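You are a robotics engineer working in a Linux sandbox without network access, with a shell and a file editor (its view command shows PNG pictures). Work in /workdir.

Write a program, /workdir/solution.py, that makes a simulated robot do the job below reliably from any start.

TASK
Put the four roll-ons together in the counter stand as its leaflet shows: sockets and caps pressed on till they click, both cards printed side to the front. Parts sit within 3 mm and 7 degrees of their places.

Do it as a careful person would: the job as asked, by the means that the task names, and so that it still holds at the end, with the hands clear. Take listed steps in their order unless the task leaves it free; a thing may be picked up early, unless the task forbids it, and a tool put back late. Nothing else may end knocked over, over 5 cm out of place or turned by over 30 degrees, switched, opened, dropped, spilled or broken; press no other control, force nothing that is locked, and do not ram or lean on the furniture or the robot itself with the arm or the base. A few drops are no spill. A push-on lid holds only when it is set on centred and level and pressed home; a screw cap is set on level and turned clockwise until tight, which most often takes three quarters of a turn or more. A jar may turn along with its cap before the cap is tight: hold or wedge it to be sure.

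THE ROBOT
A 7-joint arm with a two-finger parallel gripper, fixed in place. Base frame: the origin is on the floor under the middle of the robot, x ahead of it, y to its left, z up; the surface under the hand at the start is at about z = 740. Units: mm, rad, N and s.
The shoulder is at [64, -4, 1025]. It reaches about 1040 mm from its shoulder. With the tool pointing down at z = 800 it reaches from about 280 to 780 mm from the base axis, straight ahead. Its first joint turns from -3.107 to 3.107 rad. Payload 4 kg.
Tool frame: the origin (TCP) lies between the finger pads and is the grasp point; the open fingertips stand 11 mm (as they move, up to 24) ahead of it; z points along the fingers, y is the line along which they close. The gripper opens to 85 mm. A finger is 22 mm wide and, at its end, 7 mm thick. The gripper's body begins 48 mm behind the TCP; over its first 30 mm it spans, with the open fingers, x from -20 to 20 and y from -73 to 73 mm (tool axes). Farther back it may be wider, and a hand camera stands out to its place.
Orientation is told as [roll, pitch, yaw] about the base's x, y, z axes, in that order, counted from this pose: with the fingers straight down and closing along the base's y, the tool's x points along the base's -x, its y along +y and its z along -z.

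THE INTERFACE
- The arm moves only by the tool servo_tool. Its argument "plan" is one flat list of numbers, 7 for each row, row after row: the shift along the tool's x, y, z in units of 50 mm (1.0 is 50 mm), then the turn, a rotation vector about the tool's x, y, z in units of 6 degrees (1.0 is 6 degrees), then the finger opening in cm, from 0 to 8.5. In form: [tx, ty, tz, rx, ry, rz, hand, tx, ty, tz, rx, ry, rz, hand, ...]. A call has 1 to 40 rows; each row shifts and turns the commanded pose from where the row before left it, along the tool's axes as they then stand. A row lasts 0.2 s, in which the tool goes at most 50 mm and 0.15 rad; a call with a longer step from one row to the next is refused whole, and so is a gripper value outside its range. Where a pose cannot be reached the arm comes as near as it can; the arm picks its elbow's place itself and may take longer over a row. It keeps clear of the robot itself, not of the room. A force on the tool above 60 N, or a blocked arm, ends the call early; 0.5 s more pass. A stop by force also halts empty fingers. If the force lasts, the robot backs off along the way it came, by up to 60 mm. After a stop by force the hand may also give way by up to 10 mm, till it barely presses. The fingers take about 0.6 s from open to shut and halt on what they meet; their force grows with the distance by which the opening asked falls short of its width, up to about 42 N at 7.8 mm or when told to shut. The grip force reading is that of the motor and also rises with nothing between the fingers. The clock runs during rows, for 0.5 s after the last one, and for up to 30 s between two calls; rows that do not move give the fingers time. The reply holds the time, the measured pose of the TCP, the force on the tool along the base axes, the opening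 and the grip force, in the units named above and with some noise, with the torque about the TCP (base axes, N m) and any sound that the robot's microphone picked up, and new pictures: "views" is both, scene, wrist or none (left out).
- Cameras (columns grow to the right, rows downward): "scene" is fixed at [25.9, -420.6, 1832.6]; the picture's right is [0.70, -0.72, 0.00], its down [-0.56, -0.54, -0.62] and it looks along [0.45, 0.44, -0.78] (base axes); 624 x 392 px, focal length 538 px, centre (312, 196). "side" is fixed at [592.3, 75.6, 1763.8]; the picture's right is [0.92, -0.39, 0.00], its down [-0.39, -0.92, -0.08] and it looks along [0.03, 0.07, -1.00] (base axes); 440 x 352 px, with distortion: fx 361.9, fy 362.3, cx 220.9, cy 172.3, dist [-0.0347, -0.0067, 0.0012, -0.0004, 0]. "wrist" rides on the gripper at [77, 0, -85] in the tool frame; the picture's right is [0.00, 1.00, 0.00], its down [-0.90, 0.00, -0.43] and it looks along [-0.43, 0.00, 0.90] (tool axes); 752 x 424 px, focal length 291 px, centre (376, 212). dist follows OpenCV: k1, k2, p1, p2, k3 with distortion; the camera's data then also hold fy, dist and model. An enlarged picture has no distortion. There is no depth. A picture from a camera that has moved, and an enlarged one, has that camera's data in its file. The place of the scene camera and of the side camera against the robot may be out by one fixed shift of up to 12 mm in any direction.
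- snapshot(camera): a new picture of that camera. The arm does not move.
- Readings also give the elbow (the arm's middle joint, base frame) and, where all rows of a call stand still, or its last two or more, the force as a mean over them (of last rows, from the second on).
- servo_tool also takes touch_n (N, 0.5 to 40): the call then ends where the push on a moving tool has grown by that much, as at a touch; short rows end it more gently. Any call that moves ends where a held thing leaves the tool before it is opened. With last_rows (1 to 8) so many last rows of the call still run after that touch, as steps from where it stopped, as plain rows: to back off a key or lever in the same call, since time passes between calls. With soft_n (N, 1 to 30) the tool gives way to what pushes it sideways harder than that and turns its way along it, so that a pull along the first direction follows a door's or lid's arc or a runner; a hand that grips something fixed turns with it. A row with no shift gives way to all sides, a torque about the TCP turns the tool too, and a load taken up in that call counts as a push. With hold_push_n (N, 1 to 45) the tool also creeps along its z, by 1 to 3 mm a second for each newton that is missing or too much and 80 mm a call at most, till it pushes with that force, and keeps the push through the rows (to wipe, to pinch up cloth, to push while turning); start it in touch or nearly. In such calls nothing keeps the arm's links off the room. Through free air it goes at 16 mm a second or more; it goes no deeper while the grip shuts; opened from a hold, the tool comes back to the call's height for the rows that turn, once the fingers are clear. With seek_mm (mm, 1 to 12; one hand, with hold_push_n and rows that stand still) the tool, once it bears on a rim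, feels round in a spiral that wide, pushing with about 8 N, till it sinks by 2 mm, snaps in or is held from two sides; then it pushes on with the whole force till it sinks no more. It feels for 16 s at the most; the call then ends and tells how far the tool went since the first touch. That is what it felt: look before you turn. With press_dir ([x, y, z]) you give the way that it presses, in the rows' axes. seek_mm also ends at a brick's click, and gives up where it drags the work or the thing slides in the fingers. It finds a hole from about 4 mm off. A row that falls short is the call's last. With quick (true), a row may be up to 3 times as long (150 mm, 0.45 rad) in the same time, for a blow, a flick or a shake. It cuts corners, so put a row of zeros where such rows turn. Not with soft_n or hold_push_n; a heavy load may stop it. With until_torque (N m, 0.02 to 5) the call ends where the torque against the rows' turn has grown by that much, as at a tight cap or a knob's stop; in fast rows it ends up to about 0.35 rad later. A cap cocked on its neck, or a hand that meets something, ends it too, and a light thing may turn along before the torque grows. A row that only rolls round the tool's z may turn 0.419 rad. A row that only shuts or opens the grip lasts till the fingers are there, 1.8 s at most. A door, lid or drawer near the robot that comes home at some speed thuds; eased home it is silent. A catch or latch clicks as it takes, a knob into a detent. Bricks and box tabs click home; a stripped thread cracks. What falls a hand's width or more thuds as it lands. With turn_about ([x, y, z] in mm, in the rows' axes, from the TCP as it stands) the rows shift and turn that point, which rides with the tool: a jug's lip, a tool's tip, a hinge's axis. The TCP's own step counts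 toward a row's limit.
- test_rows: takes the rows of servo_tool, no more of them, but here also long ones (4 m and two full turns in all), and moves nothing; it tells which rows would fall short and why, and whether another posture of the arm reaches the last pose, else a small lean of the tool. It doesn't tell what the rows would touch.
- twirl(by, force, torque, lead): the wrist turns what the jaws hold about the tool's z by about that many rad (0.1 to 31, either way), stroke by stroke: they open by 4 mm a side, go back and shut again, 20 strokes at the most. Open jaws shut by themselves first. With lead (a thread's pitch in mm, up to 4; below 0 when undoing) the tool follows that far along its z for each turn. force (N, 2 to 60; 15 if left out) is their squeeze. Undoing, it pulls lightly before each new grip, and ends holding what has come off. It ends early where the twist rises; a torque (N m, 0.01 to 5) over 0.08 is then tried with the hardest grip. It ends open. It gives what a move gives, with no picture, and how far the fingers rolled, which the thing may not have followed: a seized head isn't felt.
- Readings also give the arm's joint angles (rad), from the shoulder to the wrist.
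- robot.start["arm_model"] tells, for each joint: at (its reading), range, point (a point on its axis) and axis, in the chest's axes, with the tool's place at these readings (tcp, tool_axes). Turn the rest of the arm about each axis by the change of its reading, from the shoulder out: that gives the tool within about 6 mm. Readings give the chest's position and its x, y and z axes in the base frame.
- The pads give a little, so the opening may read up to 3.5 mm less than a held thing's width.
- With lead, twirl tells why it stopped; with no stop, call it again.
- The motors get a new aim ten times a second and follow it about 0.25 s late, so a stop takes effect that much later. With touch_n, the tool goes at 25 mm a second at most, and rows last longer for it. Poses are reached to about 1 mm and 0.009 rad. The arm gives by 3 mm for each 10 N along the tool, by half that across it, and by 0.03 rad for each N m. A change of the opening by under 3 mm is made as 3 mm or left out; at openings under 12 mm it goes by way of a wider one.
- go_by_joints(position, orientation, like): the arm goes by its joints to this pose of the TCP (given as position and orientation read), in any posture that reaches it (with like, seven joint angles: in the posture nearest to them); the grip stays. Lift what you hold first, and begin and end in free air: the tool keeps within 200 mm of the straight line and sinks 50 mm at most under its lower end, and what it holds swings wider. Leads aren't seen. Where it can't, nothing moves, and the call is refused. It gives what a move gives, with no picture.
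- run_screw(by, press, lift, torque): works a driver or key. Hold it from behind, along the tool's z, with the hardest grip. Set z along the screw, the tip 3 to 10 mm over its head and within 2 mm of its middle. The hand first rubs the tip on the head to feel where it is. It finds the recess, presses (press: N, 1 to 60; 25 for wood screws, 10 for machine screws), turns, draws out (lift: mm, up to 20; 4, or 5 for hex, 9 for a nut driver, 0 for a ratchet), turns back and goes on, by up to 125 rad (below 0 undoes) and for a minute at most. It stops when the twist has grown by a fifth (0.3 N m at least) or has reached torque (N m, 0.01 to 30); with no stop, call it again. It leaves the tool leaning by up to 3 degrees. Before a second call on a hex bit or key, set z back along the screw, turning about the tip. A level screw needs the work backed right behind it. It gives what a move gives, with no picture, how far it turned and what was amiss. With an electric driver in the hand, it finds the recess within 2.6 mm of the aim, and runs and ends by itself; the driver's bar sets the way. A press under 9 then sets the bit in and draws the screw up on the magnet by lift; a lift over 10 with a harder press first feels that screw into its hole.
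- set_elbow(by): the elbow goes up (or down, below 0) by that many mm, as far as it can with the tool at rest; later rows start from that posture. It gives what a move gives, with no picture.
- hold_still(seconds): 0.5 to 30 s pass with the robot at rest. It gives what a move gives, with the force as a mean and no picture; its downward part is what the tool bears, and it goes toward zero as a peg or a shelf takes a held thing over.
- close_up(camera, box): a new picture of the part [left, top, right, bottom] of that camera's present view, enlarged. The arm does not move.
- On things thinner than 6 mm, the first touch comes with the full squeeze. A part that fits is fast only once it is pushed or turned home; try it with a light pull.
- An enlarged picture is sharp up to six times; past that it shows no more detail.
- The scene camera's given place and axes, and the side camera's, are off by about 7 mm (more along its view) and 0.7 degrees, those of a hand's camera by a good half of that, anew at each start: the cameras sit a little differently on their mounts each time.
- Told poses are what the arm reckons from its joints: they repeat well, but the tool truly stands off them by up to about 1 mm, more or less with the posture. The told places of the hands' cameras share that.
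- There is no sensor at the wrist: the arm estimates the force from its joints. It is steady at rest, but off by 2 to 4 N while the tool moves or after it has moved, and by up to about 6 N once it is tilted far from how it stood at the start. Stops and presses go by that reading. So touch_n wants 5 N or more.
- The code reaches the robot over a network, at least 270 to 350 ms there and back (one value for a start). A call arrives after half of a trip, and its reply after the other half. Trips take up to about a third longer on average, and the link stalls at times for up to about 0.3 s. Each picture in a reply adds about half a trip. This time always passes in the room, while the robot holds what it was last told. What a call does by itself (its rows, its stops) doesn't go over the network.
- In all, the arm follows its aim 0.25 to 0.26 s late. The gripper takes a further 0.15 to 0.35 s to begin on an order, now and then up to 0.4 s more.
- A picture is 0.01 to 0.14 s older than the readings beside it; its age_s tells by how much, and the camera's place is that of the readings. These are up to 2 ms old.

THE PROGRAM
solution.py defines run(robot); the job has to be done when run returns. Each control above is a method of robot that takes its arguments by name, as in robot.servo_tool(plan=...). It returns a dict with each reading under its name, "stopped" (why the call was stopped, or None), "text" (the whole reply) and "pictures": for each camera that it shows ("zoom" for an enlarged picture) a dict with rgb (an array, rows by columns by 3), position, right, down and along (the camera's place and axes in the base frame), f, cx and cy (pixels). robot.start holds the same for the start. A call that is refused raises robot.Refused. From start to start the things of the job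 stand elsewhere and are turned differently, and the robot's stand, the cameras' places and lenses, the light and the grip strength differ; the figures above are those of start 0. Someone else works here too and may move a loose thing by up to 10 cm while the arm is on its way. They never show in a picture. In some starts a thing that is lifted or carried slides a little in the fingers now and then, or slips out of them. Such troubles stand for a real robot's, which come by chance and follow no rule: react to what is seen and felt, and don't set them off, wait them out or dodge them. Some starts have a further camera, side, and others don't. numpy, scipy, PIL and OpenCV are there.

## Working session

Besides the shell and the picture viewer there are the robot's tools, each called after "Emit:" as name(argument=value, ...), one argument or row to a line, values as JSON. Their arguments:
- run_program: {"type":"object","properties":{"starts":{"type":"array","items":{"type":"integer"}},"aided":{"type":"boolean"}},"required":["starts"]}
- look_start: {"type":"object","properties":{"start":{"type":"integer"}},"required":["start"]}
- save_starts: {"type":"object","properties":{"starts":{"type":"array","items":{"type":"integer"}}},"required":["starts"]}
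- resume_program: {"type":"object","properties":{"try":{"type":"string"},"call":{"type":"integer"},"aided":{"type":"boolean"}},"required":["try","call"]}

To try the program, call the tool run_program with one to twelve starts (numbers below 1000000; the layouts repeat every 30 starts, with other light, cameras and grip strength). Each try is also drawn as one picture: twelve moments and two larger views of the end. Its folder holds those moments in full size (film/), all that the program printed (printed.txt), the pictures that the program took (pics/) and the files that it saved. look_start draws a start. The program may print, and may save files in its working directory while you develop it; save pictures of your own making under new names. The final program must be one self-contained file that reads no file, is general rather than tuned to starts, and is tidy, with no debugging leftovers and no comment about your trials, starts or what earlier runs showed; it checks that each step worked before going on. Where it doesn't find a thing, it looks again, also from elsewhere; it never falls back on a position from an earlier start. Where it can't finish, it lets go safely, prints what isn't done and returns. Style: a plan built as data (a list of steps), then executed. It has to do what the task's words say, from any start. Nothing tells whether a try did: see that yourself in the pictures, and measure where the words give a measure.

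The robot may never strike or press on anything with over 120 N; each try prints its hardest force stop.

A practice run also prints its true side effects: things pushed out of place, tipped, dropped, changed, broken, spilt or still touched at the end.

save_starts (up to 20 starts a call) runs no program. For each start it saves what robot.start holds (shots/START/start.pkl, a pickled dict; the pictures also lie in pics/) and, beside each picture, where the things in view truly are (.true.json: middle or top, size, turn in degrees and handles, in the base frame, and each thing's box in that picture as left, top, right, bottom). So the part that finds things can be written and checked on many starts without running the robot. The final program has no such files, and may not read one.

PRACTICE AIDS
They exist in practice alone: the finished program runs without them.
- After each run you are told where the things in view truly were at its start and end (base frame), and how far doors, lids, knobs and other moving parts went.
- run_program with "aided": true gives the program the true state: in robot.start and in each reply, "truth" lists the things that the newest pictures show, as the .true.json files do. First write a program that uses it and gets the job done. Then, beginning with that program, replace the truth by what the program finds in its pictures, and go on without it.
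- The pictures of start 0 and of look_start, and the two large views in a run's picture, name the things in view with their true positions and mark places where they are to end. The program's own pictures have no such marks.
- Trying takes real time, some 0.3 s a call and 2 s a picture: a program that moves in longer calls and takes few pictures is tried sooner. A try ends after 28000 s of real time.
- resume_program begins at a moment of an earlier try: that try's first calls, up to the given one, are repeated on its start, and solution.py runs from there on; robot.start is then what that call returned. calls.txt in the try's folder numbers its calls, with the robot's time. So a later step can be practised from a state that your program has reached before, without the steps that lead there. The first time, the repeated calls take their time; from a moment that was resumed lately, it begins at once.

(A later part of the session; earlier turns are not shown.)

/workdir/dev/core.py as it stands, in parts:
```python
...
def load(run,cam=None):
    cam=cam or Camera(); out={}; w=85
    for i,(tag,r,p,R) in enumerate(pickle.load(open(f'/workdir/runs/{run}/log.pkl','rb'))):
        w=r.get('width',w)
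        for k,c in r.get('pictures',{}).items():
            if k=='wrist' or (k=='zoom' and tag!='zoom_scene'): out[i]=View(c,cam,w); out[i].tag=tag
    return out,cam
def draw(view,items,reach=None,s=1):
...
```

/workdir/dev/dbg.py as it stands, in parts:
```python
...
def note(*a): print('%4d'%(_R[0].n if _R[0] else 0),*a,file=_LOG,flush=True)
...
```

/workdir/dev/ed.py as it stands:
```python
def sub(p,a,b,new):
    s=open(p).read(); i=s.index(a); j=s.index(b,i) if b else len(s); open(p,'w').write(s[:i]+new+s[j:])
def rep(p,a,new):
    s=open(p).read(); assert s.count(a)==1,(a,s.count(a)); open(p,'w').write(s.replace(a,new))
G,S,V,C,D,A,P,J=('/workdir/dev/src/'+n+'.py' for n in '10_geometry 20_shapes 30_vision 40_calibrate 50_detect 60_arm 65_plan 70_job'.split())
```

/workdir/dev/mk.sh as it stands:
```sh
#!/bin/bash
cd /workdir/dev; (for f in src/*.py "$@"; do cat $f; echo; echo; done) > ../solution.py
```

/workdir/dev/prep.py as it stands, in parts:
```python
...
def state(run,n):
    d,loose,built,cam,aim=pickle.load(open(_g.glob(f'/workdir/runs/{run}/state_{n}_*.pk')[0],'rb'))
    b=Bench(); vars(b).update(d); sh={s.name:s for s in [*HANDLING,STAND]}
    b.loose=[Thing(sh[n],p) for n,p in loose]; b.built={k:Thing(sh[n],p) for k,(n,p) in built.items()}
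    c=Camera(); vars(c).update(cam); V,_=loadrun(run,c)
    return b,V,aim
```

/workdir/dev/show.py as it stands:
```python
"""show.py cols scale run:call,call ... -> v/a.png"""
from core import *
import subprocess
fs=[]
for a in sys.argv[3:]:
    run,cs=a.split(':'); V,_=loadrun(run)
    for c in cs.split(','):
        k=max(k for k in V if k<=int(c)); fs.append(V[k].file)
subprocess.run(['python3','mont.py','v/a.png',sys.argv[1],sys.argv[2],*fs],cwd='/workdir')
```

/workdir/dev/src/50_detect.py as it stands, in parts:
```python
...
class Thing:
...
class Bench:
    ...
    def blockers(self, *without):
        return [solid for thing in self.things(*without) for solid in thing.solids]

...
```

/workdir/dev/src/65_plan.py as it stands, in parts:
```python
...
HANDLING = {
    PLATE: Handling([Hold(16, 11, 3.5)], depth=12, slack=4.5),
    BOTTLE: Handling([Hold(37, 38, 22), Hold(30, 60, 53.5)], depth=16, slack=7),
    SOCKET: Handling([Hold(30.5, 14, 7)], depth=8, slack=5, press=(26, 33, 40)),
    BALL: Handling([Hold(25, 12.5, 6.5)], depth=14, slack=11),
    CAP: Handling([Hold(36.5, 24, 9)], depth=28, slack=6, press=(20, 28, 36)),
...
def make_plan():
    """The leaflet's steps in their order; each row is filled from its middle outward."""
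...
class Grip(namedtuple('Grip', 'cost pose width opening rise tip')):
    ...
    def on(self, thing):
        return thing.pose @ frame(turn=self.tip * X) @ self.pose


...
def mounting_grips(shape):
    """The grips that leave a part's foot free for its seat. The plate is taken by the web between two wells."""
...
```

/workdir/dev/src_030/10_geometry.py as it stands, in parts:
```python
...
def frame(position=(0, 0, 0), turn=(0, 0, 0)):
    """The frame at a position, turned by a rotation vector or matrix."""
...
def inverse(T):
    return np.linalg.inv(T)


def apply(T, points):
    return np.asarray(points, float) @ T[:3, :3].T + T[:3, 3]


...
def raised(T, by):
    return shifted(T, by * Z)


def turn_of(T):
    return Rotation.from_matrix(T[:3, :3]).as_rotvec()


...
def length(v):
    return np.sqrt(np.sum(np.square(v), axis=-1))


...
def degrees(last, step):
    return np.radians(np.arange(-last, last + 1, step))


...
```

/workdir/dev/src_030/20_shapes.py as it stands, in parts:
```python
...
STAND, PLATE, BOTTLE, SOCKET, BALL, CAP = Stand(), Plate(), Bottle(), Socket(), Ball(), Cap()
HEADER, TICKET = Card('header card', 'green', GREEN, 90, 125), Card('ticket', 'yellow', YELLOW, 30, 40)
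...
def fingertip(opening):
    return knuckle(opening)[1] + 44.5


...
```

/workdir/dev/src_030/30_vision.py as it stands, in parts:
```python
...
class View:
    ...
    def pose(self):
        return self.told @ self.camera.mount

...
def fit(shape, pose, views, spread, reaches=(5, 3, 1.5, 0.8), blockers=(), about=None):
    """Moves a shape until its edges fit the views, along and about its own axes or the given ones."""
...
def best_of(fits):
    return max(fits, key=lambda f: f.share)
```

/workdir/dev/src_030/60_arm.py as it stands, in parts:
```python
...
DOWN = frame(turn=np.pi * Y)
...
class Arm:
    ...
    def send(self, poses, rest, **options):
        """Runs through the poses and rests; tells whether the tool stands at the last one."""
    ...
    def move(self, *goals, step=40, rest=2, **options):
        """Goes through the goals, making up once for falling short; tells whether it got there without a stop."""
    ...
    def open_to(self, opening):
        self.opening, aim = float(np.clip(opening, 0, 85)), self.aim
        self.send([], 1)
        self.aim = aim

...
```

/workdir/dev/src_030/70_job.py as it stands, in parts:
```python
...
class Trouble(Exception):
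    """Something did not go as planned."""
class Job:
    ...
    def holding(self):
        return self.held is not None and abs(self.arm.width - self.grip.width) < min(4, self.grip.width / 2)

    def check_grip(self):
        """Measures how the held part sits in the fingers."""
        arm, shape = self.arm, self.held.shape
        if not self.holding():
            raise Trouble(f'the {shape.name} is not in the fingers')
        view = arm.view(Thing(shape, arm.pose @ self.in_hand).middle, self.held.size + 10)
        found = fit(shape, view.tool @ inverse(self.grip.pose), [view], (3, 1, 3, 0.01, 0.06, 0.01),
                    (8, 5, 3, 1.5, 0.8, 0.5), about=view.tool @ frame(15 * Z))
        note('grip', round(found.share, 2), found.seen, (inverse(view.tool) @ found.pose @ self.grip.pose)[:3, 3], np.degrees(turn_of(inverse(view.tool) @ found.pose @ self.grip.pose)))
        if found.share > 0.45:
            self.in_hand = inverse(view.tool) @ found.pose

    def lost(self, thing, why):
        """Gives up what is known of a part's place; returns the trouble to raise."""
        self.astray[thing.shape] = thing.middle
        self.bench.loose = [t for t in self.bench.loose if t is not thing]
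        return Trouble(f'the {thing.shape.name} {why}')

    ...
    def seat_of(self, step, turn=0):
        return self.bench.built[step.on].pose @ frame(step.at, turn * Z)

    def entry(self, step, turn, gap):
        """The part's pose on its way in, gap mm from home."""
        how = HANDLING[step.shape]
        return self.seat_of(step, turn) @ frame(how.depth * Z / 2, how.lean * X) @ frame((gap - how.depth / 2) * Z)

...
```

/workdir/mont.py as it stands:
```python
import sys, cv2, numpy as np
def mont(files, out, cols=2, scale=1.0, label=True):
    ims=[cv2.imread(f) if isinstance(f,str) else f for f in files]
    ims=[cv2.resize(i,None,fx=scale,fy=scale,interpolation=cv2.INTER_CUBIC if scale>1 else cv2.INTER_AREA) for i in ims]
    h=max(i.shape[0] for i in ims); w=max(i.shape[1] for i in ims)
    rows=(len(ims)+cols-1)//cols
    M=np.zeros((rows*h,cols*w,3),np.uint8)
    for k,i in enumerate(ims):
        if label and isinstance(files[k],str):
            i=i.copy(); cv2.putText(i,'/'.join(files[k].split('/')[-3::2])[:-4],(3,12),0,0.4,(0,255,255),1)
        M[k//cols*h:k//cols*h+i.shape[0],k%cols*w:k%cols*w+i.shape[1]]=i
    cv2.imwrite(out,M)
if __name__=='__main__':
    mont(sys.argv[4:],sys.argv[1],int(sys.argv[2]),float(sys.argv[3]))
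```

```bash
cd /workdir; awk '$1>=40 && $1<=310' runs/032_start65/notes.txt | cut -c1-260 | grep -v "travel\|grip 0\|stand 0" ;  echo; awk '$1>=166 && $1<=225' runs/032_start62/notes.txt | cut -c1-170| grep -v "travel"; echo;  awk '$1>=470 && $1<=552' runs/032_start60/notes.txt | cut -c1-170| grep -v "travel"
```

```text
  43 found 0.97 776 [-0.9  0.8  0. ]
  48    !! 117.3 [466.7, -6.7, 865.7] 0.0 {'stopped': 'stopped in row 10: the held thing left the tool; the commanded pose is now the measured one'}
  48 TROUBLE the hand did not get where it was sent (stopped in row 10: the held thing left the tool; the commanded pose is now the measured one)
  48 ==== plate 1
  78 follow 0.9 3577 [-0.3 -0.1]
  78    unsure socket [518.2 111.2 749.9] 0.1 1116 [-5.   6.4  0. ]
  78 stock 17 [389.5 994.5 767.6] [('ba', 522, -151), ('ba', 706, -131), ('ba', 711, -312), ('ba', 720, -178), ('bo', 454, 269), ('bo', 500, 12), ('bo', 731, 107), ('bo', 735, -72), ('ca', 477, -294), ('ca', 548, -314), ('ca', 663, -303), ('ca', 763, -284), ('
  78    stray plate 0.65 [448.   24.  751.9]
  78    stray plate 0.46 [436.  -36.  749.9]
  78    stray plate 0.42 [460.   88.  751.9]
  78    stray plate 0.36 [468.    0.  824.9]
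  78    stray plate 0.25 [ 424.  -100.   749.9]
  85        0.85 1266 3.3 [447.4  25.4 746.9] [0.01, -0.0, 1.0]
  85        0.85 1266 3.3 [447.4  25.4 746.9] [0.01, -0.0, 1.0]
  85        0.85 1266 3.3 [447.4  25.4 746.9] [0.01, -0.0, 1.0]
  85 choose 6.8 [447.3  25.4 739.9] [-189.8   -0.     0. ] 16 0
  89 found 0.95 750 [-0.1 -0.5  0. ]
  98 gap -0.3 [-0.2 -0.5]
 101 seated 0.82 384 [-0.2 -0.3 -0.1] [ 0.   0.  -0.1]
 101 ==== bottle 2 0
 101 choose 2.7 [454.1 269.  739.9] [-195.   -0.    0.] 37 0
 105 found 0.88 407 [-0.1 -0.4  0. ]
 110    !! 263.5 [518.1, 139.4, 839.7] 0.0 {'stopped': 'stopped in row 9: the held thing left the tool; the commanded pose is now the measured one'}
 110 TROUBLE the hand did not get where it was sent (stopped in row 9: the held thing left the tool; the commanded pose is now the measured one)
 110 ==== bottle 2 1
 141 follow 0.91 3174 [0.3 0.3]
 141    unsure socket [514.9 172.6 749.9] 0.09 1398 [ -3.4 -14.2   0. ]
 141 stock 15 [389.4 994.6 769.1] [('ba', 522, -151), ('ba', 706, -131), ('ba', 711, -312), ('ba', 720, -178), ('bo', 500, 12), ('bo', 731, 107), ('bo', 735, -72), ('ca', 477, -294), ('ca', 548, -314), ('ca', 663, -303), ('ca', 763, -284), ('he', 694, 273), ('
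 141    stray bottle 0.8 [544.  116.  751.9]
 141    stray bottle 0.79 [536.  156.  751.9]
 141    stray bottle 0.72 [452.  172.  763.9]
 141    stray bottle 0.38 [232.  328.  799.9]
 141    stray bottle 0.35 [776.  108.  779.9]
 148        0.18 782 -0.6 [541.3 127.7 751.3] [0.08, 0.18, -0.98]
 148        0.16 696 -0.7 [541.2 129.2 754.6] [0.09, -0.7, -0.71]
 148        0.16 748 -0.7 [544.  130.9 757.1] [-0.2, -0.47, -0.86]
 156        0.21 681 -0.4 [542.7 141.5 760.6] [-0.14, 0.56, -0.82]
 156        0.18 882 -0.6 [536.  138.4 757.8] [-0.0, 1.0, -0.02]
 156        0.18 788 -0.7 [534.  139.7 760.1] [0.19, 0.58, -0.79]
 163        0.83 844 2.9 [456.1 169.1 757.4] [-0.98, 0.22, 0.0]
 163        0.83 843 2.9 [456.1 169.1 757.4] [-0.98, 0.22, 0.0]
 163        0.56 871 1.4 [454.6 169.4 757.6] [0.98, -0.22, 0.0]
 163 choose 2.7 [500.   11.9 739.9] [-195.   -0.    0.] 37 0
 167 found 0.84 402 [ 0.1 -0.2  0. ]
 176 gap -0.1 [-0.3  0.2]
 179 seated 0.92 201 [-0.4  0.5  0.1] [ 0.  0. -0.]
 179 ==== bottle 3 0
 179 choose 5.4 [730.7 106.8 739.9] [-30.   13.   -7.5] 37 0
 183 found 0.87 452 [-0.6  0.1  0. ]
 192 gap 0.0 [ 0.7 -0. ]
 195 seated 0.86 223 [ 0.7 -0.1  0.2] [0. 0. 0.]
 195 ==== bottle 1 0
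 195 choose 5.1 [734.8 -72.  739.9] [-345.    14.5    3.9] 37 0
 201 found 0.87 452 [-0.4 -0.4  0. ]
 210 gap 0.3 [-0.3 -0. ]
 213 seated 0.88 226 [-0.3  0.   0.3] [0. 0. 0.]
 213 ==== bottle 4 0
 213 choose 4.7 [487.3 162.  757.3] [-12.8  14.5  -3.3] 37 0
 219 found 0.73 588 [-0.   0.3 -0.7]
 237        0.8 629 2.5 [500.3 -16.5 771.1] [-0.0, 0.0, 1.0]
 237        0.8 629 2.5 [500.3 -16.5 771.1] [-0.0, 0.0, 1.0]
 237        0.21 760 -0.5 [500.2  -6.3 776. ] [0.04, 0.16, -0.99]
 237 choose 3.9 [500.3 -16.6 739.9] [-240.     5.    -8.7] 37 0
 242 found 0.85 332 [0.4 0.5 0. ]
 252 gap 0.2 [0.  0.1]
 255 seated 0.86 166 [-0.2  0.3 -0.1] [ 0.  0. -0.]
 255 ==== socket 2 0
 255 choose 0.0 [667.6 168.5 739.9] [-255.   -0.    0.] 30.5 0
 259 found 0.85 358 [ 0.1 -0.   0. ]
 268 gap 1.2 [-0.1  0.3]
 271 seated 0.85 179 [-0.3  0.3  1.5] [ 0.  0. -0.]
 274 top [ 0.5 -0.3  0.8]
 275 press 26 ['snap']
 277 ==== socket 3 0
 277 choose 0.6 [735.3 164.4 739.9] [-30.    8.7  -5. ] 30.5 0
 282 found 0.82 346 [-0.8 -0.1  0. ]
 291 gap 0.9 [-0.   0.2]
 294 seated 0.9 173 [-0.3  0.5  1.4] [0. 0. 0.]
 297 top [ 0.1 -0.1  0.6]
 298 press 26 ['snap']
 299    !! 701.8 [620.5, -2.0, 873.2] 21.9 {'stopped': 'stopped in row 4: the held thing left the tool; the commanded pose is now the measured one'}
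 300 ==== socket 1 0
 300 TROUBLE no such part can be reached
 300 ==== socket 1 1

 167 ==== socket 1 0
 167 choose 0.0 [505.8 220.3 739.7] [-105.   -0.   -0.] 30.5 0
 172 found 0.95 354 [ 0.9 -0.2  0. ]
 175 TROUBLE the socket is not in the fingers
 175 ==== socket 1 1
 206 follow 0.94 3045 [0.  0.2]
 206 stock 11 [439.1 993.1 776.4] [('ba', 434, -272), ('ba', 484, -115), ('ba', 712, -13), ('ba', 796, -288), ('ca', 495, -250), ('ca', 571, -292), ('ca', 635, -263), ('c
 206    stray socket 0.88 [532.  276.  752.7]
 206    stray socket 0.3 [ 588.  -472.   751.7]
 206    stray socket 0.29 [780.  136.  763.7]
 206    stray socket 0.29 [ 784.  -200.   751.7]
 206    stray socket 0.28 [256.  376.  824.7]
 213        0.9 559 2.9 [532.9 277.4 749.7] [0.0, 0.0, 1.0]
 213        0.9 559 2.9 [532.9 277.4 749.7] [0.0, 0.0, 1.0]
 213        0.9 559 2.9 [532.9 277.4 749.7] [0.0, 0.0, 1.0]
 213 choose 0.0 [532.9 277.4 739.7] [-300.    0.    0.] 30.5 0
 218 found 0.77 354 [-0.1  0.2  0. ]
 222 grip 0.5 159 [-1.2 -0.3  1.1] [-0.  -0.3  0. ]
 224 stand 0.96 188 [ 0.2 -0.3]
 225 grip 0.61 160 [-0.4 -0.3 -0.2] [0.7 0.1 0. ]

 476 card 0.94 341 [-0.3 -0.4 -0.9] [544.1 457.9 747. ] [-1.7 -0.   2.1]
 476 print 0.45 1.0 0.244
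 476 print 0.26 1.0 0.08
 477 choose 13.0 [544.1 457.9 747. ] [-177.9    0.1   -1.7] 3 0
 481 found 0.8 228 [-0.1  0.4  0. ]
 484    !! 976.8 [544.0, 458.3, 834.3] 0.0 {'stopped': 'stopped in row 6: the held thing left the tool; the commanded pose is now the measured one'}
 484 TROUBLE the ticket did not come up (stopped in row 6: the held thing left the tool; the commanded pose is now the measured one)
 484 ==== ticket 1
 515 follow 0.86 2250 [-0.2 -0.4]
 515 stock 1 [540.7 994.5 772.7] [('ti', 543, 457)]
 523 card 0.92 339 [-0.6  1.8  0.5] [542.3 458.6 748.3] [0.8 0.  2. ]
 523 print 0.42 1.0 0.25
 523 print 0.61 1.0 0.216
 524 choose 12.5 [542.3 458.6 748.3] [-178.    -0.     0.8] 3 0
 528 found 0.91 228 [ 0.6 -1.1  0. ]
 532 grip 0.91 113 [-0.3  0.5  0.2] [1.2 0.1 0.5]
 535 stand 0.96 82 [-0.3 -0. ]
 536 grip 0.93 115 [-0.5  0.3  0. ] [0.6 0.3 0.3]
 538 gap 0.6 [0.1 0.1]
 543 slotted 0.96 68 [-0.3  0.1  0.3] [-0.3 -0.  -0. ] top 0.3
 550 slotted 0.79 404 [0.1 0.  0.2] [-0.8  0.1  0. ] top 0.6
 550 ==== withdrawing 0
 552 end, real 1069 cpu 155
```

```bash
cd /workdir/dev; cat > dump.py <<'E'
"""dump.py run a b"""
import pickle,sys,numpy as np
np.set_printoptions(suppress=True,precision=1,linewidth=200)
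L=pickle.load(open(f'/workdir/runs/{sys.argv[1]}/calls.pkl','rb'))
for i in range(int(sys.argv[2])-1,int(sys.argv[3])):
    n,kw,r=L[i]
    if n=='servo_tool': print(i+1,r['t'],len(kw.get('plan',[]))//7,kw['plan'][6],kw.get('touch_n'),r.get('position'),np.degrees(r['orientation']),r.get('width'),r['finger_force'],r.get('ft_force'),(r.get('stopped') or '')[:40],r.get('heard',''))
    else: print(i+1,n)
E
python3 dump.py 032_start60 481 487; python3 show.py 3 0.55 032_start60:481,519,523 032_start65:144,148,163
```

```text
481 close_up
482 973.7 9 1.9 8 [543.8, 458.1, 801.7] [  -0.3   -0.2 -179. ] 18.7 0.0 [0.2, 0.2, -0.8]  
483 975.1 1 0.0 None [543.8, 458.3, 801.9] [  -0.3   -0.2 -178.9] 2.9 34.0 [0.3, 0.4, -0.6]  
484 976.8 6 0.0 None [544.0, 458.3, 834.3] [  -0.4   -0.1 -179. ] 0.0 31.1 [0.5, 0.1, -0.1] stopped in row 6: the held thing left th 
485 977.8 1 0.0 None [544.0, 458.3, 833.9] [  -0.3   -0.2 -179. ] 0.0 30.6 [0.5, 0.2, 0.1]  
486 980.0 7 0.0 None [544.3, 458.2, 879.7] [  -0.3   -0.2 -179. ] 0.0 31.2 [1.5, 0.8, -0.8]  
487 984.2 15 0.0 None [550.1, 40.3, 1059.8] [ -0.1  20.4 179.8] 0.0 31.1 [1.2, 1.2, -0.4]  
```

View /workdir/v/a.png

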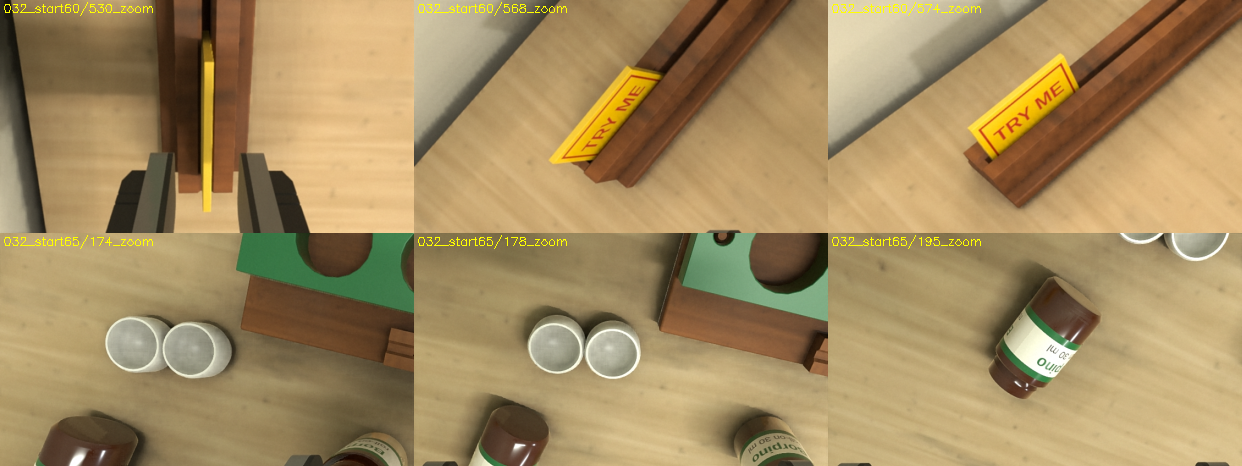

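```bash
cd /workdir/dev; cat core.py; sed -n 125,211p src/30_vision.py; grep -h " grip " ../runs/03[012]*/notes.txt | awk '{print $3}' | sort -n | uniq -c | head -30 | awk '{printf "%s:%s ",$2,$1}'; echo; grep " grip " ../runs/03[012]*/notes.txt | tr -d '[]' | awk '{x=$6;y=$7;z=$8; if (x*x+y*y+z*z>9 || $4<0.47) print}' | cut -c9-120
```

```text
import glob as _g, pickle, sys
def note(*a): print(*a)
for _f in sorted(_g.glob('/workdir/dev/src/*.py')): exec(compile(open(_f).read(),_f,'exec'))
sys.path.insert(0,'/workdir')
from mont import mont
np.set_printoptions(suppress=True,precision=3,linewidth=170)
def load(run,cam=None):
    cam=cam or Camera(); out={}; w=85
    for i,(tag,r,p,R) in enumerate(pickle.load(open(f'/workdir/runs/{run}/log.pkl','rb'))):
        w=r.get('width',w)
        for k,c in r.get('pictures',{}).items():
            if k=='wrist' or (k=='zoom' and tag!='zoom_scene'): out[i]=View(c,cam,w); out[i].tag=tag
    return out,cam
def draw(view,items,reach=None,s=1):
    im=cv2.resize(np.ascontiguousarray(view.rgb[...,::-1]),None,fx=s,fy=s,interpolation=cv2.INTER_CUBIC)
    for shape,pose in items:
        sg=Sighting(view,view.pose,shape,pose,[] if isinstance(shape,Pads) else view.hand); m=match_edges(sg,reach or 1)
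        at=view.project(apply(pose,m.points))
        for a,t,w in zip(at,m.targets,m.weight):
            a=((a+.5)*s-.5)*16; t=((t+.5)*s-.5)*16
            if reach and w>0: cv2.line(im,tuple(a.astype(int)),tuple(t.astype(int)),(255,255,0),1,cv2.LINE_AA,4)
            cv2.circle(im,tuple(a.astype(int)),12,(255,0,255) if w>0 else (0,0,255),-1,cv2.LINE_AA,4)
    return im
import json, os
def loadrun(run,cam=None):
    """views of a debug run, by call number (as in notes.txt)"""
    cam=cam or Camera(); out={}; w=85
    L=pickle.load(open(f'/workdir/runs/{run}/calls.pkl','rb')); files=sorted(_g.glob(f'/workdir/runs/{run}/pics/*.png'),key=lambda f:int(os.path.basename(f).split('_')[0]))
    files=[f for f in files if not os.path.basename(f).startswith('000')]; k=0
    for i,(n,kw,r) in enumerate(L,1):
        w=r.get('width',w)
        if n in('snapshot','close_up'):
            c=json.load(open(files[k][:-3]+'json')); c['rgb']=cv2.imread(files[k])[...,::-1].copy()
            out[i]=View(c,cam,w); out[i].file=files[k]; k+=1
    return out,cam
    view, camera, shape, pose, blockers = sighting
    eye = apply(inverse(pose), camera[:3, 3])
    edges = shape.edges(eye)
    lifted = edges[:, :3] + 4 * unit(eye - edges[:, :3])
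    seen = ~hidden(lifted, eye, [(s, np.eye(4)) for s in shape.screens], -0.3)
    seen &= ~hidden(apply(pose, lifted), camera[:3, 3], blockers, 0.6)
    local = inverse(camera) @ pose
    seen &= view.shows(view.pixels(apply(local, edges[:, :3])), 4)
    points, tangent, across, hue = np.split(edges[seen], 4, axis=1)
    if not len(points):
        return Match(points, np.zeros((0, 2)), np.zeros((0, 2)), np.zeros(0), np.zeros(0))
    at, ahead, beside = (view.pixels(apply(local, points + 0.2 * d)) for d in (0, tangent, across))
    along = unit(ahead - at)
    normals = along[:, ::-1] * [1, -1]
    normals *= np.where(np.sum(normals * (beside - at), 1) < 0, -1, 1)[:, None]
    scale = view.f / apply(local, points)[:, 2]
    span = max(reach * np.median(scale), 2.0)
    step = max(0.5, span / 16)
    offsets = step * np.arange(-int(span / step) - 4, int(span / step) + 5)
    lines = at[:, None] + offsets[:, None] * normals[:, None]
    colours = view.colours
    profile = sum(read(colours, lines + k * along[:, None]) for k in (-1.5, 0, 1.5)) / 3
    fall = -4 * ndimage.gaussian_filter1d(profile, 1.3, axis=1, order=1)
    strength = np.where(hue.any(1)[:, None], np.sum(fall * hue[:, None], 2), 0.4 * length(fall))
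    strength /= np.sqrt(np.maximum(profile.mean((1, 2)), 0.2))[:, None]
    left, mid, right = strength[:, 2:-4], strength[:, 3:-3], strength[:, 4:-2]
    peak = (mid >= left) & (mid > right) & (mid > 0.025) & view.shows(lines[:, 3:-3], 2)
    best = np.argmax(peak * np.sqrt(np.abs(mid)) / (1 + (offsets[3:-3] / span) ** 2), axis=1)
    left, mid, right, peak = (a[np.arange(len(best)), best] for a in (left, mid, right, peak))
    offset = offsets[3:-3][best] + step * 0.5 * (right - left) / np.maximum(2 * mid - left - right, 1e-6)
    return Match(points, normals, at + (peak * offset)[:, None] * normals, scale, peak * np.clip(mid / 0.1, 0, 1))


def misses(sighting, match):
    """How far, in mm, the model's edges are from those found in the picture."""
    at = sighting.view.pixels(apply(inverse(sighting.camera) @ sighting.pose, match.points))
    return np.sum((at - match.targets) * match.normals, 1) / match.scale


def align(sightings, spread, reaches, start=0):
    """Finds the numbers x, each about as large as its spread, with which sightings(x) fit.

    Returns x and, for each sighting, how many edge samples fit and how many were in view.
    """
    spread = np.asarray(spread, float)
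    x, free = start + np.zeros(len(spread)), np.flatnonzero(spread)
    for reach in reaches:
        matches = [match_edges(s, reach) for s in sightings(x)]
        weight = np.concatenate([m.weight for m in matches])
        noise = np.maximum(reach / 4, 0.3 / np.concatenate([m.scale for m in matches]))

        def errors(x):
            return np.concatenate([misses(s, m) for s, m in zip(sightings(x), matches)]) / noise

        now = errors(x)
        slope = np.array([errors(x + 0.01 * spread * (np.arange(len(x)) == k)) - now for k in free]).T / 0.01
        move = np.zeros(len(free))
        for _ in range(8):
            trust = 0.25 * weight / (1 + (now + slope @ move) ** 2)
            move = -np.linalg.solve((slope.T * trust) @ slope + np.eye(len(free)),
                                    (slope.T * trust) @ now + x[free] / spread[free])
        x[free] += move * spread[free]
    counts = [(np.sum((m.weight > 0) & (np.abs(misses(s, m)) < np.maximum(reach / 2, 0.8 / m.scale))), len(m.weight))
              for s, m in zip(sightings(x), matches)]
    return x, np.array(counts)


Fit = namedtuple('Fit', 'pose share seen')
SLIDE_AND_TURN = (10, 10, 0, 0, 0, 0.2)


def fit(shape, pose, views, spread, reaches=(5, 3, 1.5, 0.8), blockers=(), about=None):
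    """Moves a shape until its edges fit the views, along and about its own axes or the given ones."""
    about = pose if about is None else about
    rest = inverse(about) @ pose

    def sightings(x):
        moved = about @ frame(x[:3], x[3:]) @ rest
        return [Sighting(v, v.pose, shape, moved, v.hand + list(blockers)) for v in views]

    x, counts = align(sightings, spread, reaches)
    good, seen = counts.sum(0)
    return Fit(sightings(x)[0].pose, good / max(seen, 1), seen)


def best_of(fits):
    return max(fits, key=lambda f: f.share)
0.07:1 0.16:1 0.2:1 0.22:1 0.29:3 0.3:1 0.31:1 0.33:1 0.34:4 0.35:1 0.36:1 0.37:3 0.38:4 0.39:3 0.4:4 0.41:3 0.42:3 0.43:1 0.44:2 0.45:1 0.46:3 0.47:2 0.48:4 0.49:3 0.5:2 0.51:5 0.52:7 0.53:9 0.54:19 0.55:13 
030_start23/notes.txt: 223 grip 0.29 69  1.5 -0.2 -1.   0.   0.1 -0. 
030_start23/notes.txt: 259 grip 0.38 68  0.7 -0.4  0.   0.   0.1 -0. 
030_start24/notes.txt: 167 grip 0.77 103  4.7  1.  -0.7  0.3 -7.3  0.1
030_start24/notes.txt: 171 grip 0.55 98  3.   1.  -0.7  0.4 -3.3  0.2
030_start24/notes.txt: 175 grip 0.7 99  4.4  1.1 -1.5  0.5 -4.8  0.2
030_start24/notes.txt: 193 grip 0.67 158 -0.3 -0.1 -3.6  0.  -0.1  0. 
030_start24/notes.txt: 197 grip 0.69 158 -0.3 -0.1 -3.7 -0. -0.  0.
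030_start24/notes.txt: 201 grip 0.68 157 -0.3 -0.1 -3.7 -0.1 -0.   0. 
030_start24/notes.txt: 205 grip 0.69 159 -0.3 -0.1 -3.6 -0.  -0.1  0. 
030_start24/notes.txt: 209 grip 0.69 159 -0.3 -0.1 -3.6  0.  -0.1  0. 
030_start24/notes.txt: 304 grip 0.63 70  0.2  0.4 -3.6 -0.  0.  0.
030_start24/notes.txt: 321 grip 0.65 68 -0.2  0.2 -3.8 -0.  0.  0.
030_start24/notes.txt: 335 grip 0.41 69  1.7 -0.1 -1.7  0.   0.3 -0. 
030_start25/notes.txt: 306 grip 0.43 69  0.7  0.  -0.1 0.  0.1 0. 
030_start25/notes.txt: 322 grip 0.39 67 -0.5  0.7  0.3 -0.  -0.1  0. 
030_start26/notes.txt: 330 grip 0.61 71  5.8 -0.2 -6.8 0.  0.4 0. 
030_start26/notes.txt: 445 grip 0.94 162  0.9 -0.  -2.9 -0.  -0.  -0.2
030_start26/notes.txt: 448 grip 0.93 162  0.9  0.  -3.6 -0.  -0.  -0.2
030_start27/notes.txt: 416 grip 0.46 141 -1.3 -0.1  2.   0.8  1.4 -0.2
030_start27/notes.txt: 451 grip 0.91 156  0.5  0.1 -3.7 -0.  -0.1  0.1
030_start28/notes.txt: 244 grip 0.4 67 -0.1  0.   0.4 -0. -0.  0.
030_start28/notes.txt: 278 grip 0.46 68 -0.1  0.6  0.2 -0. -0.  0.
030_start28/notes.txt: 438 grip 0.96 111  0.4  0.1 -3.  -0.1  0.4 -0. 
030_start29/notes.txt: 221 grip 0.69 68  0.3  0.1 -4.2 -0.  -0.1 -0. 
030_start29/notes.txt: 254 grip 0.4 70 -0.2 -0.2  0.7  0. -0.  0.
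030_start9/notes.txt: 123 grip 0.16 273 -2.  -0.2  1.9  0.2 -0.3 -0.1
030_start9/notes.txt: 232 grip 0.31 68  0.9  0.1 -1.3 -0.   0.1  0. 
030_start9/notes.txt: 269 grip 0.2 69  0.4 -0.1 -0.6  0.   0.1 -0. 
030_start9/notes.txt: 273 grip 0.44 70  0.1 -0.1 -0.3  0.  0. -0.
031_start43/notes.txt: 277 grip 0.07 69 -0.6 -0.1 -0.6  0.  -0.1 -0. 
031_start44/notes.txt: 280 grip 0.29 68  1.1  0.1 -1.8 -0.   0.3  0. 
031_start44/notes.txt: 395 grip 0.97 74 -1.4 -0.2 -3.1  0.1  2.3 -0.2
031_start45/notes.txt: 306 grip 0.47 68 -1.8 -0.3  2.6  0.  -0.2  0. 
031_start47/notes.txt: 268 grip 0.37 70  0.6 -0.4 -1.  0. 0. 0.
031_start47/notes.txt: 284 grip 0.37 71 -0.3  0.  -0.2 -0. -0.  0.
031_start47/notes.txt: 287 grip 0.44 72  2.9 -0.2 -6.2  0.   0.5 -0. 
031_start47/notes.txt: 300 grip 0.42 72  1.3  0.4 -1.3 -0.   0.1  0. 
031_start47/notes.txt: 303 grip 0.58 71  0.2  0.5 -3.  -0.   0.1  0. 
031_start48/notes.txt: 243 grip 0.39 71  1.3  0.3 -1.1 -0.   0.1 -0. 
031_start48/notes.txt: 280 grip 0.38 71  1.  -0.1 -0.9  0.   0.1 -0. 
031_start49/notes.txt: 398 grip 0.87 158  0.8 -0.1 -4.1  0.1 -0.  -0.1
031_start50/notes.txt: 398 grip 0.89 158  0.9 -0.3 -3.  -0.4 -0.2 -0.1
032_start60/notes.txt: 308 grip 0.46 70 0.1 0.2 0.  -0.  0. -0.
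032_start60/notes.txt: 322 grip 0.22 68  2.   0.5 -1.9 -0.   0.3  0. 
032_start62/notes.txt: 287 grip 0.38 68  0.6  0.8 -0.2 -0.   0.1  0. 
032_start62/notes.txt: 407 grip 0.41 151 -1.6 -0.7  1.  -0.4  1.8  0.1
032_start63/notes.txt: 259 grip 0.41 71 0.2 0.3 0.4 -0.  0.  0.
032_start63/notes.txt: 275 grip 0.29 69  0.8  0.5 -0.5 -0.   0.1  0. 
032_start64/notes.txt: 175 grip 0.42 162  1.3 -0.3 -2.  -0.2 -1.2 -0. 
032_start64/notes.txt: 438 grip 0.97 114  0.2 -0.2 -3.6 -0.4  0.5  0.1
032_start64/notes.txt: 442 grip 0.93 116  0.2 -0.3 -3.8 -0.8  0.7 -0. 
032_start65/notes.txt: 400 grip 0.38 71 -0.5 -0.   0.9  0. -0.  0.
032_start65/notes.txt: 560 grip 0.99 160  0.6  0.1 -5.2 -0.1 -0.  -0.2
032_start65/notes.txt: 563 grip 0.99 157  0.6  0.2 -4.1 -0.1  0.1 -0.2
032_start66/notes.txt: 274 grip 0.39 69 0.1 0.3 0.2 -0.  0. -0.
032_start66/notes.txt: 323 grip 0.45 71 -0.1 -1.   0.6  0. -0. -0.
032_start66/notes.txt: 493 grip 0.9 112  0.5  0.  -4.2 -0.2  0.2 -0.5
032_start66/notes.txt: 497 grip 0.82 113  0.2  0.3 -3.9 -0.   0.4 -0.5
032_start67/notes.txt:  83 grip 0.42 177 4.8 0.4 5.4 -0.5 -1.7 -0.1
032_start67/notes.txt:  86 grip 0.3 174  5.6 -0.8  4.4 -0.5 -2.  -0.1
032_start67/notes.txt:  90 grip 0.34 180  7.9 -0.6  0.1  0.2 -2.3  0.1
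032_start67/notes.txt:  94 grip 0.33 180  7.9 -0.6  0.1  0.2 -2.2  0.1
032_start67/notes.txt:  98 grip 0.36 180  8.5 -0.4 -1.1  0.1 -2.2  0. 
032_start67/notes.txt: 102 grip 0.34 176  8.  -0.6 -0.2  0.2 -2.5  0.1
032_start67/notes.txt: 106 grip 0.35 176  7.9 -0.6  0.   0.1 -2.5  0. 
032_start67/notes.txt: 110 grip 0.37 182  7.9 -0.6  0.1  0.5 -1.6  0.1
032_start67/notes.txt: 114 grip 0.4 180  8.3 -0.5 -0.7  0.4 -2.1  0.1
032_start67/notes.txt: 118 grip 0.34 180  8.  -0.6 -0.1  0.4 -2.1  0.1
032_start67/notes.txt: 122 grip 0.34 176  7.8 -0.6  0.2  0.2 -2.6  0. 
032_start67/notes.txt: 129 grip 0.4 176 5.1 0.2 4.8 -0.4 -1.8 -0.1
```

```bash
cd /workdir/dev; cat > t40.py <<'E'
from prep import *
b,V,aim=state('032_start67',125)
grip=[g for g in mounting_grips(BOTTLE) if g.width==37 and abs(np.degrees(np.arcsin(g.pose[2,0]))**2-100)<1]
v=V[83]
T=Thing(BOTTLE,frame((361.3+0.4,111.9+0.3,740.3)))
L=pickle.load(open('/workdir/runs/032_start67/calls.pkl','rb')); r=L[80][2]
tool=frame(r['position'],Rotation.from_euler('xyz',r['orientation']).as_matrix())@DOWN
g=min(grip,key=lambda g:length(turn_of(inverse(g.on(T))@tool)))
ims=[]
for c in (83,86,90):
  v=V[c]; about=v.tool@frame(15*Z); nom=v.tool@inverse(g.pose)
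  res=[]
  for d in [0*X,6*X,-6*X,6*Z,-6*Z,6*X+6*Z,-6*X+6*Z]:
    f=fit(BOTTLE,v.tool@frame(d)@inverse(g.pose),[v],(3,1,3,0.01,0.06,0.01),(8,5,3,1.5,0.8,0.5),about=about)
    o=inverse(v.tool)@f.pose@g.pose; print(c,d,round(f.share,2),f.seen,o[:3,3].round(1),np.degrees(turn_of(o)).round(1)); res.append(f)
  for sp,re in (((6,1,6,0.01,0.1,0.01),(12,8,5,3,1.5,0.8,0.5)),((6,1,6,0.01,0.03,0.01),(12,8,5,3,1.5,0.8,0.5))):
    f=fit(BOTTLE,nom,[v],sp,re,about=about); o=inverse(v.tool)@f.pose@g.pose; print(c,sp,round(f.share,2),f.seen,o[:3,3].round(1),np.degrees(turn_of(o)).round(1))
  ims.append(draw(v,[(BOTTLE,best_of(res).pose)]))
cv2.imwrite('/workdir/v/a.png',np.hstack(ims[:2]))
E
python3 t40.py
```

```text
83 [0. 0. 0.] 0.42 175 [5.2 0.2 5.4] [-0.5 -1.6 -0.1]
83 [6. 0. 0.] 0.41 177 [5.7 0.1 4.6] [-0.5 -1.7 -0.1]
83 [-6. -0. -0.] 0.23 151 [-6.5 -0.7  2. ] [ -0.4 -10.9  -0.1]
83 [0. 0. 6.] 0.59 178 [-1.   0.4 16.7] [-0.6 -0.1 -0.1]
83 [-0. -0. -6.] 0.25 198 [11.1  0.2 -9.2] [-0.3  1.7 -0.1]
83 [6. 0. 6.] 0.57 177 [-0.9  0.4 16.6] [-0.6 -0.1 -0.1]
83 [-6.  0.  6.] 0.61 177 [-1.1  0.3 16.7] [-0.7  0.  -0.1]
83 (6, 1, 6, 0.01, 0.1, 0.01) 0.94 180 [-2.4  0.  19.2] [-1.6  0.4 -0.3]
83 (6, 1, 6, 0.01, 0.03, 0.01) 0.94 179 [-2.4  0.  19.2] [-1.6  0.4 -0.3]
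86 [0. 0. 0.] 0.29 173 [ 5.7 -0.8  4.9] [-0.2 -2.1 -0. ]
86 [6. 0. 0.] 0.28 174 [ 6.9 -0.8  2.7] [-0.  -2.5 -0. ]
86 [-6. -0. -0.] 0.2 210 [-4.1  0.   2.3] [-0.   4.2 -0. ]
86 [0. 0. 6.] 0.37 177 [ 3.3 -0.3  9. ] [-0.1 -1.  -0. ]
86 [-0. -0. -6.] 0.29 163 [ 8.1  0.9 -6.3] [-0.1 -6.2 -0. ]
86 [6. 0. 6.] 0.36 177 [ 3.8 -0.3  8.1] [ 0.  -1.2 -0. ]
86 [-6.  0.  6.] 0.34 180 [-2.  -0.4  9.9] [-0.5 -3.1 -0.1]
86 (6, 1, 6, 0.01, 0.1, 0.01) 0.31 170 [ 5.6 -1.   5.2] [-0.4 -3.6 -0.1]
86 (6, 1, 6, 0.01, 0.03, 0.01) 0.31 181 [ 5.  -0.6  6. ] [ 0.  -1.1  0. ]
90 [0. 0. 0.] 0.36 179 [ 8.  -0.7  0.6] [ 0.1 -2.3  0. ]
90 [6. 0. 0.] 0.3 178 [ 9.2 -0.3 -1.5] [-0.1 -2.3 -0. ]
90 [-6. -0. -0.] 0.24 199 [-6.4 -1.2  3.6] [-0.1  4.9  0. ]
90 [0. 0. 6.] 0.33 177 [5.9 0.1 4.1] [-0.1 -1.5 -0. ]
90 [-0. -0. -6.] 0.22 192 [ 1.4  0.4 -6. ] [0.3 1.9 0. ]
90 [6. 0. 6.] 0.35 175 [ 4.3 -0.1  7.1] [ 0.2 -1.2  0. ]
90 [-6.  0.  6.] 0.2 185 [-4.8 -0.5  6.8] [-0.4 -0.4 -0. ]
90 (6, 1, 6, 0.01, 0.1, 0.01) 0.29 179 [ 9.4 -0.3 -1.9] [-0.  -2.4 -0. ]
90 (6, 1, 6, 0.01, 0.03, 0.01) 0.29 184 [ 9.3 -0.4 -1.7] [ 0. -2.  0.]
```

View /workdir/v/a.png

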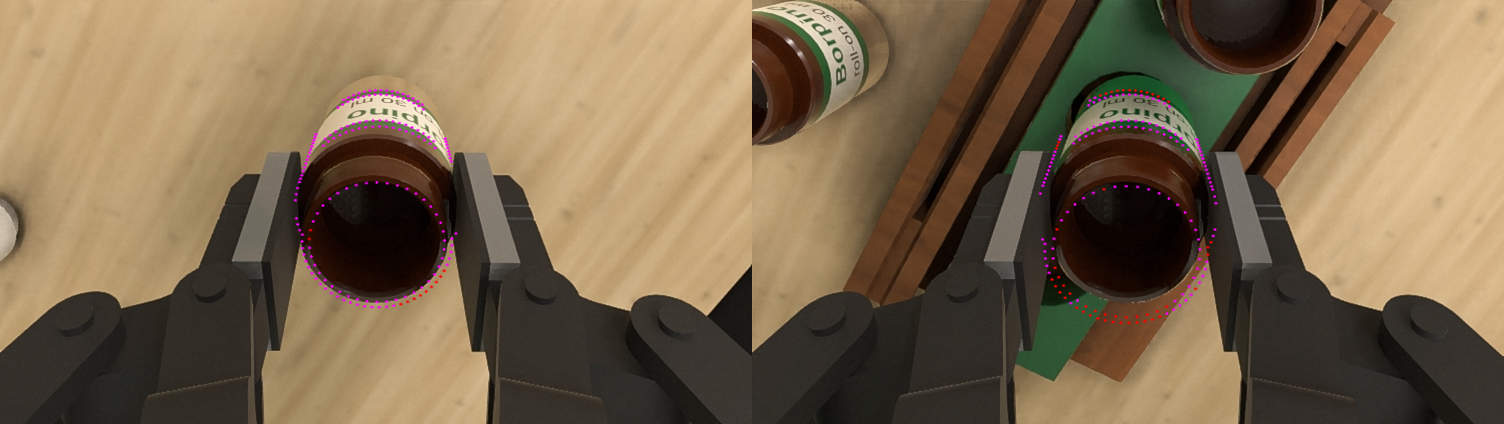

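```bash
cd /workdir/dev; python3 - <<'E'
from ed import *
sub(J,'    def check_grip(self):','    def lost(self','''    def check_grip(self):
        """Measures how the held part sits in the fingers; a tall one may have slid a good way down."""
        arm, shape = self.arm, self.held.shape
        if not self.holding():
            raise Trouble(f'the {shape.name} is not in the fingers')
        view = arm.view(Thing(shape, arm.pose @ self.in_hand).middle, self.held.size + 10)
        fits = {slide: fit(shape, raised(view.tool @ inverse(self.grip.pose), -slide), [view], (3, 1, 3, 0.01, 0.06, 0.01),
                           (8, 5, 3, 1.5, 0.8, 0.5), about=view.tool @ frame(15 * Z))
                for slide in ((0, 8, 16, 24) if shape.height > 30 else (0,))}
        found = fits[max(fits, key=lambda slide: fits[slide].share - slide / 80)]
        note('grip', round(found.share, 2), found.seen, (inverse(view.tool) @ found.pose @ self.grip.pose)[:3, 3], np.degrees(turn_of(inverse(view.tool) @ found.pose @ self.grip.pose)), [round(float(f.share) * 100) for f in fits.values()])
        if found.share > 0.45:
            self.in_hand = inverse(view.tool) @ found.pose

''')
E
cat > e12.py <<'E'
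def _load(job,f):
    d,loose,built,cam,aim=pickle.load(open(f,'rb')); b=job.bench; vars(b).update(d); sh={s.name:s for s in [*HANDLING,STAND]}
    b.loose=[Thing(sh[n],p) for n,p in loose]; b.built={k:Thing(sh[n],p) for k,(n,p) in built.items()}; vars(job.arm.camera).update(cam)
def _run(robot):
    job=Job(robot); _load(job,'/workdir/runs/032_start67/state_576_trouble.pk'); b=job.bench; plan=make_plan(); step=plan[-2]; arm=job.arm
    seat=job.seat_of(step); H=HEADER.height
    job.grip=min(mounting_grips(HEADER),key=lambda g:g.cost+100*length(turn_of(inverse(job.entry(step,0,0)@g.pose)@arm.pose)))
    card=b.built['header card']=Thing(HEADER,seat); F=partial(job.fence,step); rng=np.random.default_rng(1)
    def top():
        views=[arm.view(card.middle,card.size+10)]
        f=max((fit(HEADER,seat@frame(turn=a/H*X),views,(1.5,0.5,1.5,0.1,0,0.01),(3,1.5,0.8,0.6),b.blockers(card)) for a in (0,5,-5)),key=merit)
        off=inverse(seat)@f.pose; return round(apply(off,H*Z)[1],1),round(off[1,3],1)
    def where(op): return round((inverse(seat)@arm.pose@frame(fingertip(op)*Z))[1,3],1)
    def rise(y,op):
        arm.move(F(y,3,6),step=1.5,rest=0); arm.move(F(y,20,6),step=10,rest=4)
    t=top()[0]
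    for k in range(72):
        v='ABCD'[k%4]
        if abs(t)<2.3:
            y=rng.choice([-5,5]); arm.open_to(16); arm.move(F(t,8,16),F(t,-4,16),step=4,touch_n=6); arm.move(F(2.2*y,-4,16),step=2); arm.move(F(2.2*y,20,16),step=8); t=top()[0]
        s=-np.sign(t); y=s*rng.uniform(-1.2,1.5)
        z=-4 if v in 'AB' else -10
        arm.open_to(16); arm.move(F(t,20,16)); arm.move(F(t,8,16),F(t,z,16),step=4,touch_n=6)
        if v=='A': arm.open_to(6); arm.move(F(y,z,6),step=1,rest=5)
        if v=='B': arm.open_to(4.3); arm.move(F(y,z,6),step=1,rest=5)
        if v=='C': arm.open_to(0); arm.move(F(y,z,0),step=1,rest=2); arm.open_to(6); arm.send([],4)
        if v=='D': arm.open_to(0); arm.move(F(y,z,0),step=1,rest=2); arm.open_to(14); arm.send([],4)
        w,wd=where(6),arm.width; held=top(); rise(y,6); w2=where(6); t0,(t,f)=t,top()
        note('TRIAL',v,t0,round(y,1),w,w2,wd,*held,t,f)
E
./mk.sh dbg.py e12.py
```

```text
(no output)
```

Emit:
resume_program(
  try="032_start67",
  call=576,
)

```text
start 67: the program ran to its end; ended at 2636 s after 866 calls; force stops 0; side effects: none; picture: runs/033_start67/film.png
truly, at the start (base frame, mm): wooden counter stand middle [600.0, 45.0, 756.0], turned -92.0 degrees; green well plate middle [495.0, 70.0, 748.0], turned -90.0 degrees; green header card middle [743.0, 432.0, 810.0], turned -7.0 degrees; yellow ticket middle [609.0, 446.0, 768.0], turned -7.0 degrees; brown roll-on bottle middle [366.0, 242.0, 772.0], turned 108.0 degrees; white roller ball middle [365.0, 45.0, 752.0], turned -56.0 degrees; brown roll-on bottle middle [362.0, 112.0, 772.0], turned -86.0 degrees; white roller ball middle [705.0, 28.0, 752.0], turned -111.0 degrees; brown roll-on bottle middle [934.0, 275.0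, 772.0], turned 76.0 degrees; white roller ball middle [583.0, -209.0, 752.0], turned 75.0 degrees; brown roll-on bottle middle [703.0, 102.0, 772.0], turned 67.0 degrees; white roller ball middle [815.0, -296.0, 752.0], turned 174.0 degrees; white ball socket middle [471.0, 234.0, 750.0], turned -114.0 degrees; orange cap middle [416.0, -102.0, 760.0], turned -108.0 degrees; white ball socket middle [590.0, 263.0, 750.0], turned -76.0 degrees; orange cap middle [503.0, -226.0, 760.0], turned -77.0 degrees
truly, at the end (base frame, mm): wooden counter stand middle [600.0, 45.0, 756.0], turned -92.0 degrees; green well plate middle [600.0, 45.0, 764.0], turned -92.0 degrees; green header card middle [648.0, 42.0, 818.0], turned -92.0 degrees; yellow ticket middle [609.0, 446.0, 768.0], turned -7.0 degrees; brown roll-on bottle middle [600.0, 17.0, 788.0], turned 106.0 degrees; white roller ball middle [600.0, 18.0, 831.0], turned -55.0 degrees; brown roll-on bottle middle [602.0, 72.0, 788.0], turned -89.0 degrees; white roller ball middle [598.0, -36.0, 831.0], turned -113.0 degrees; brown roll-on bottle middle [602.0, 126.0, 788.0], turned 45.0 degrees; white roller ball middle [601.0, 72.0, 831.0], turned 72.0 degrees; brown roll-on bottle middle [599.0, -36.0, 788.0], turned 95.0 degrees; white roller ball middle [602.0, 126.0, 831.0], turned 174.0 degrees; white ball socket middle [600.0, 17.0, 822.0], turned -114.0 degrees; orange cap middle [602.0, 72.0, 828.0], turned -109.0 degrees; white ball socket middle [599.0, -36.0, 822.0], turned -78.0 degrees; orange cap middle [600.0, 17.0, 828.0], turned -79.0 degrees
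```

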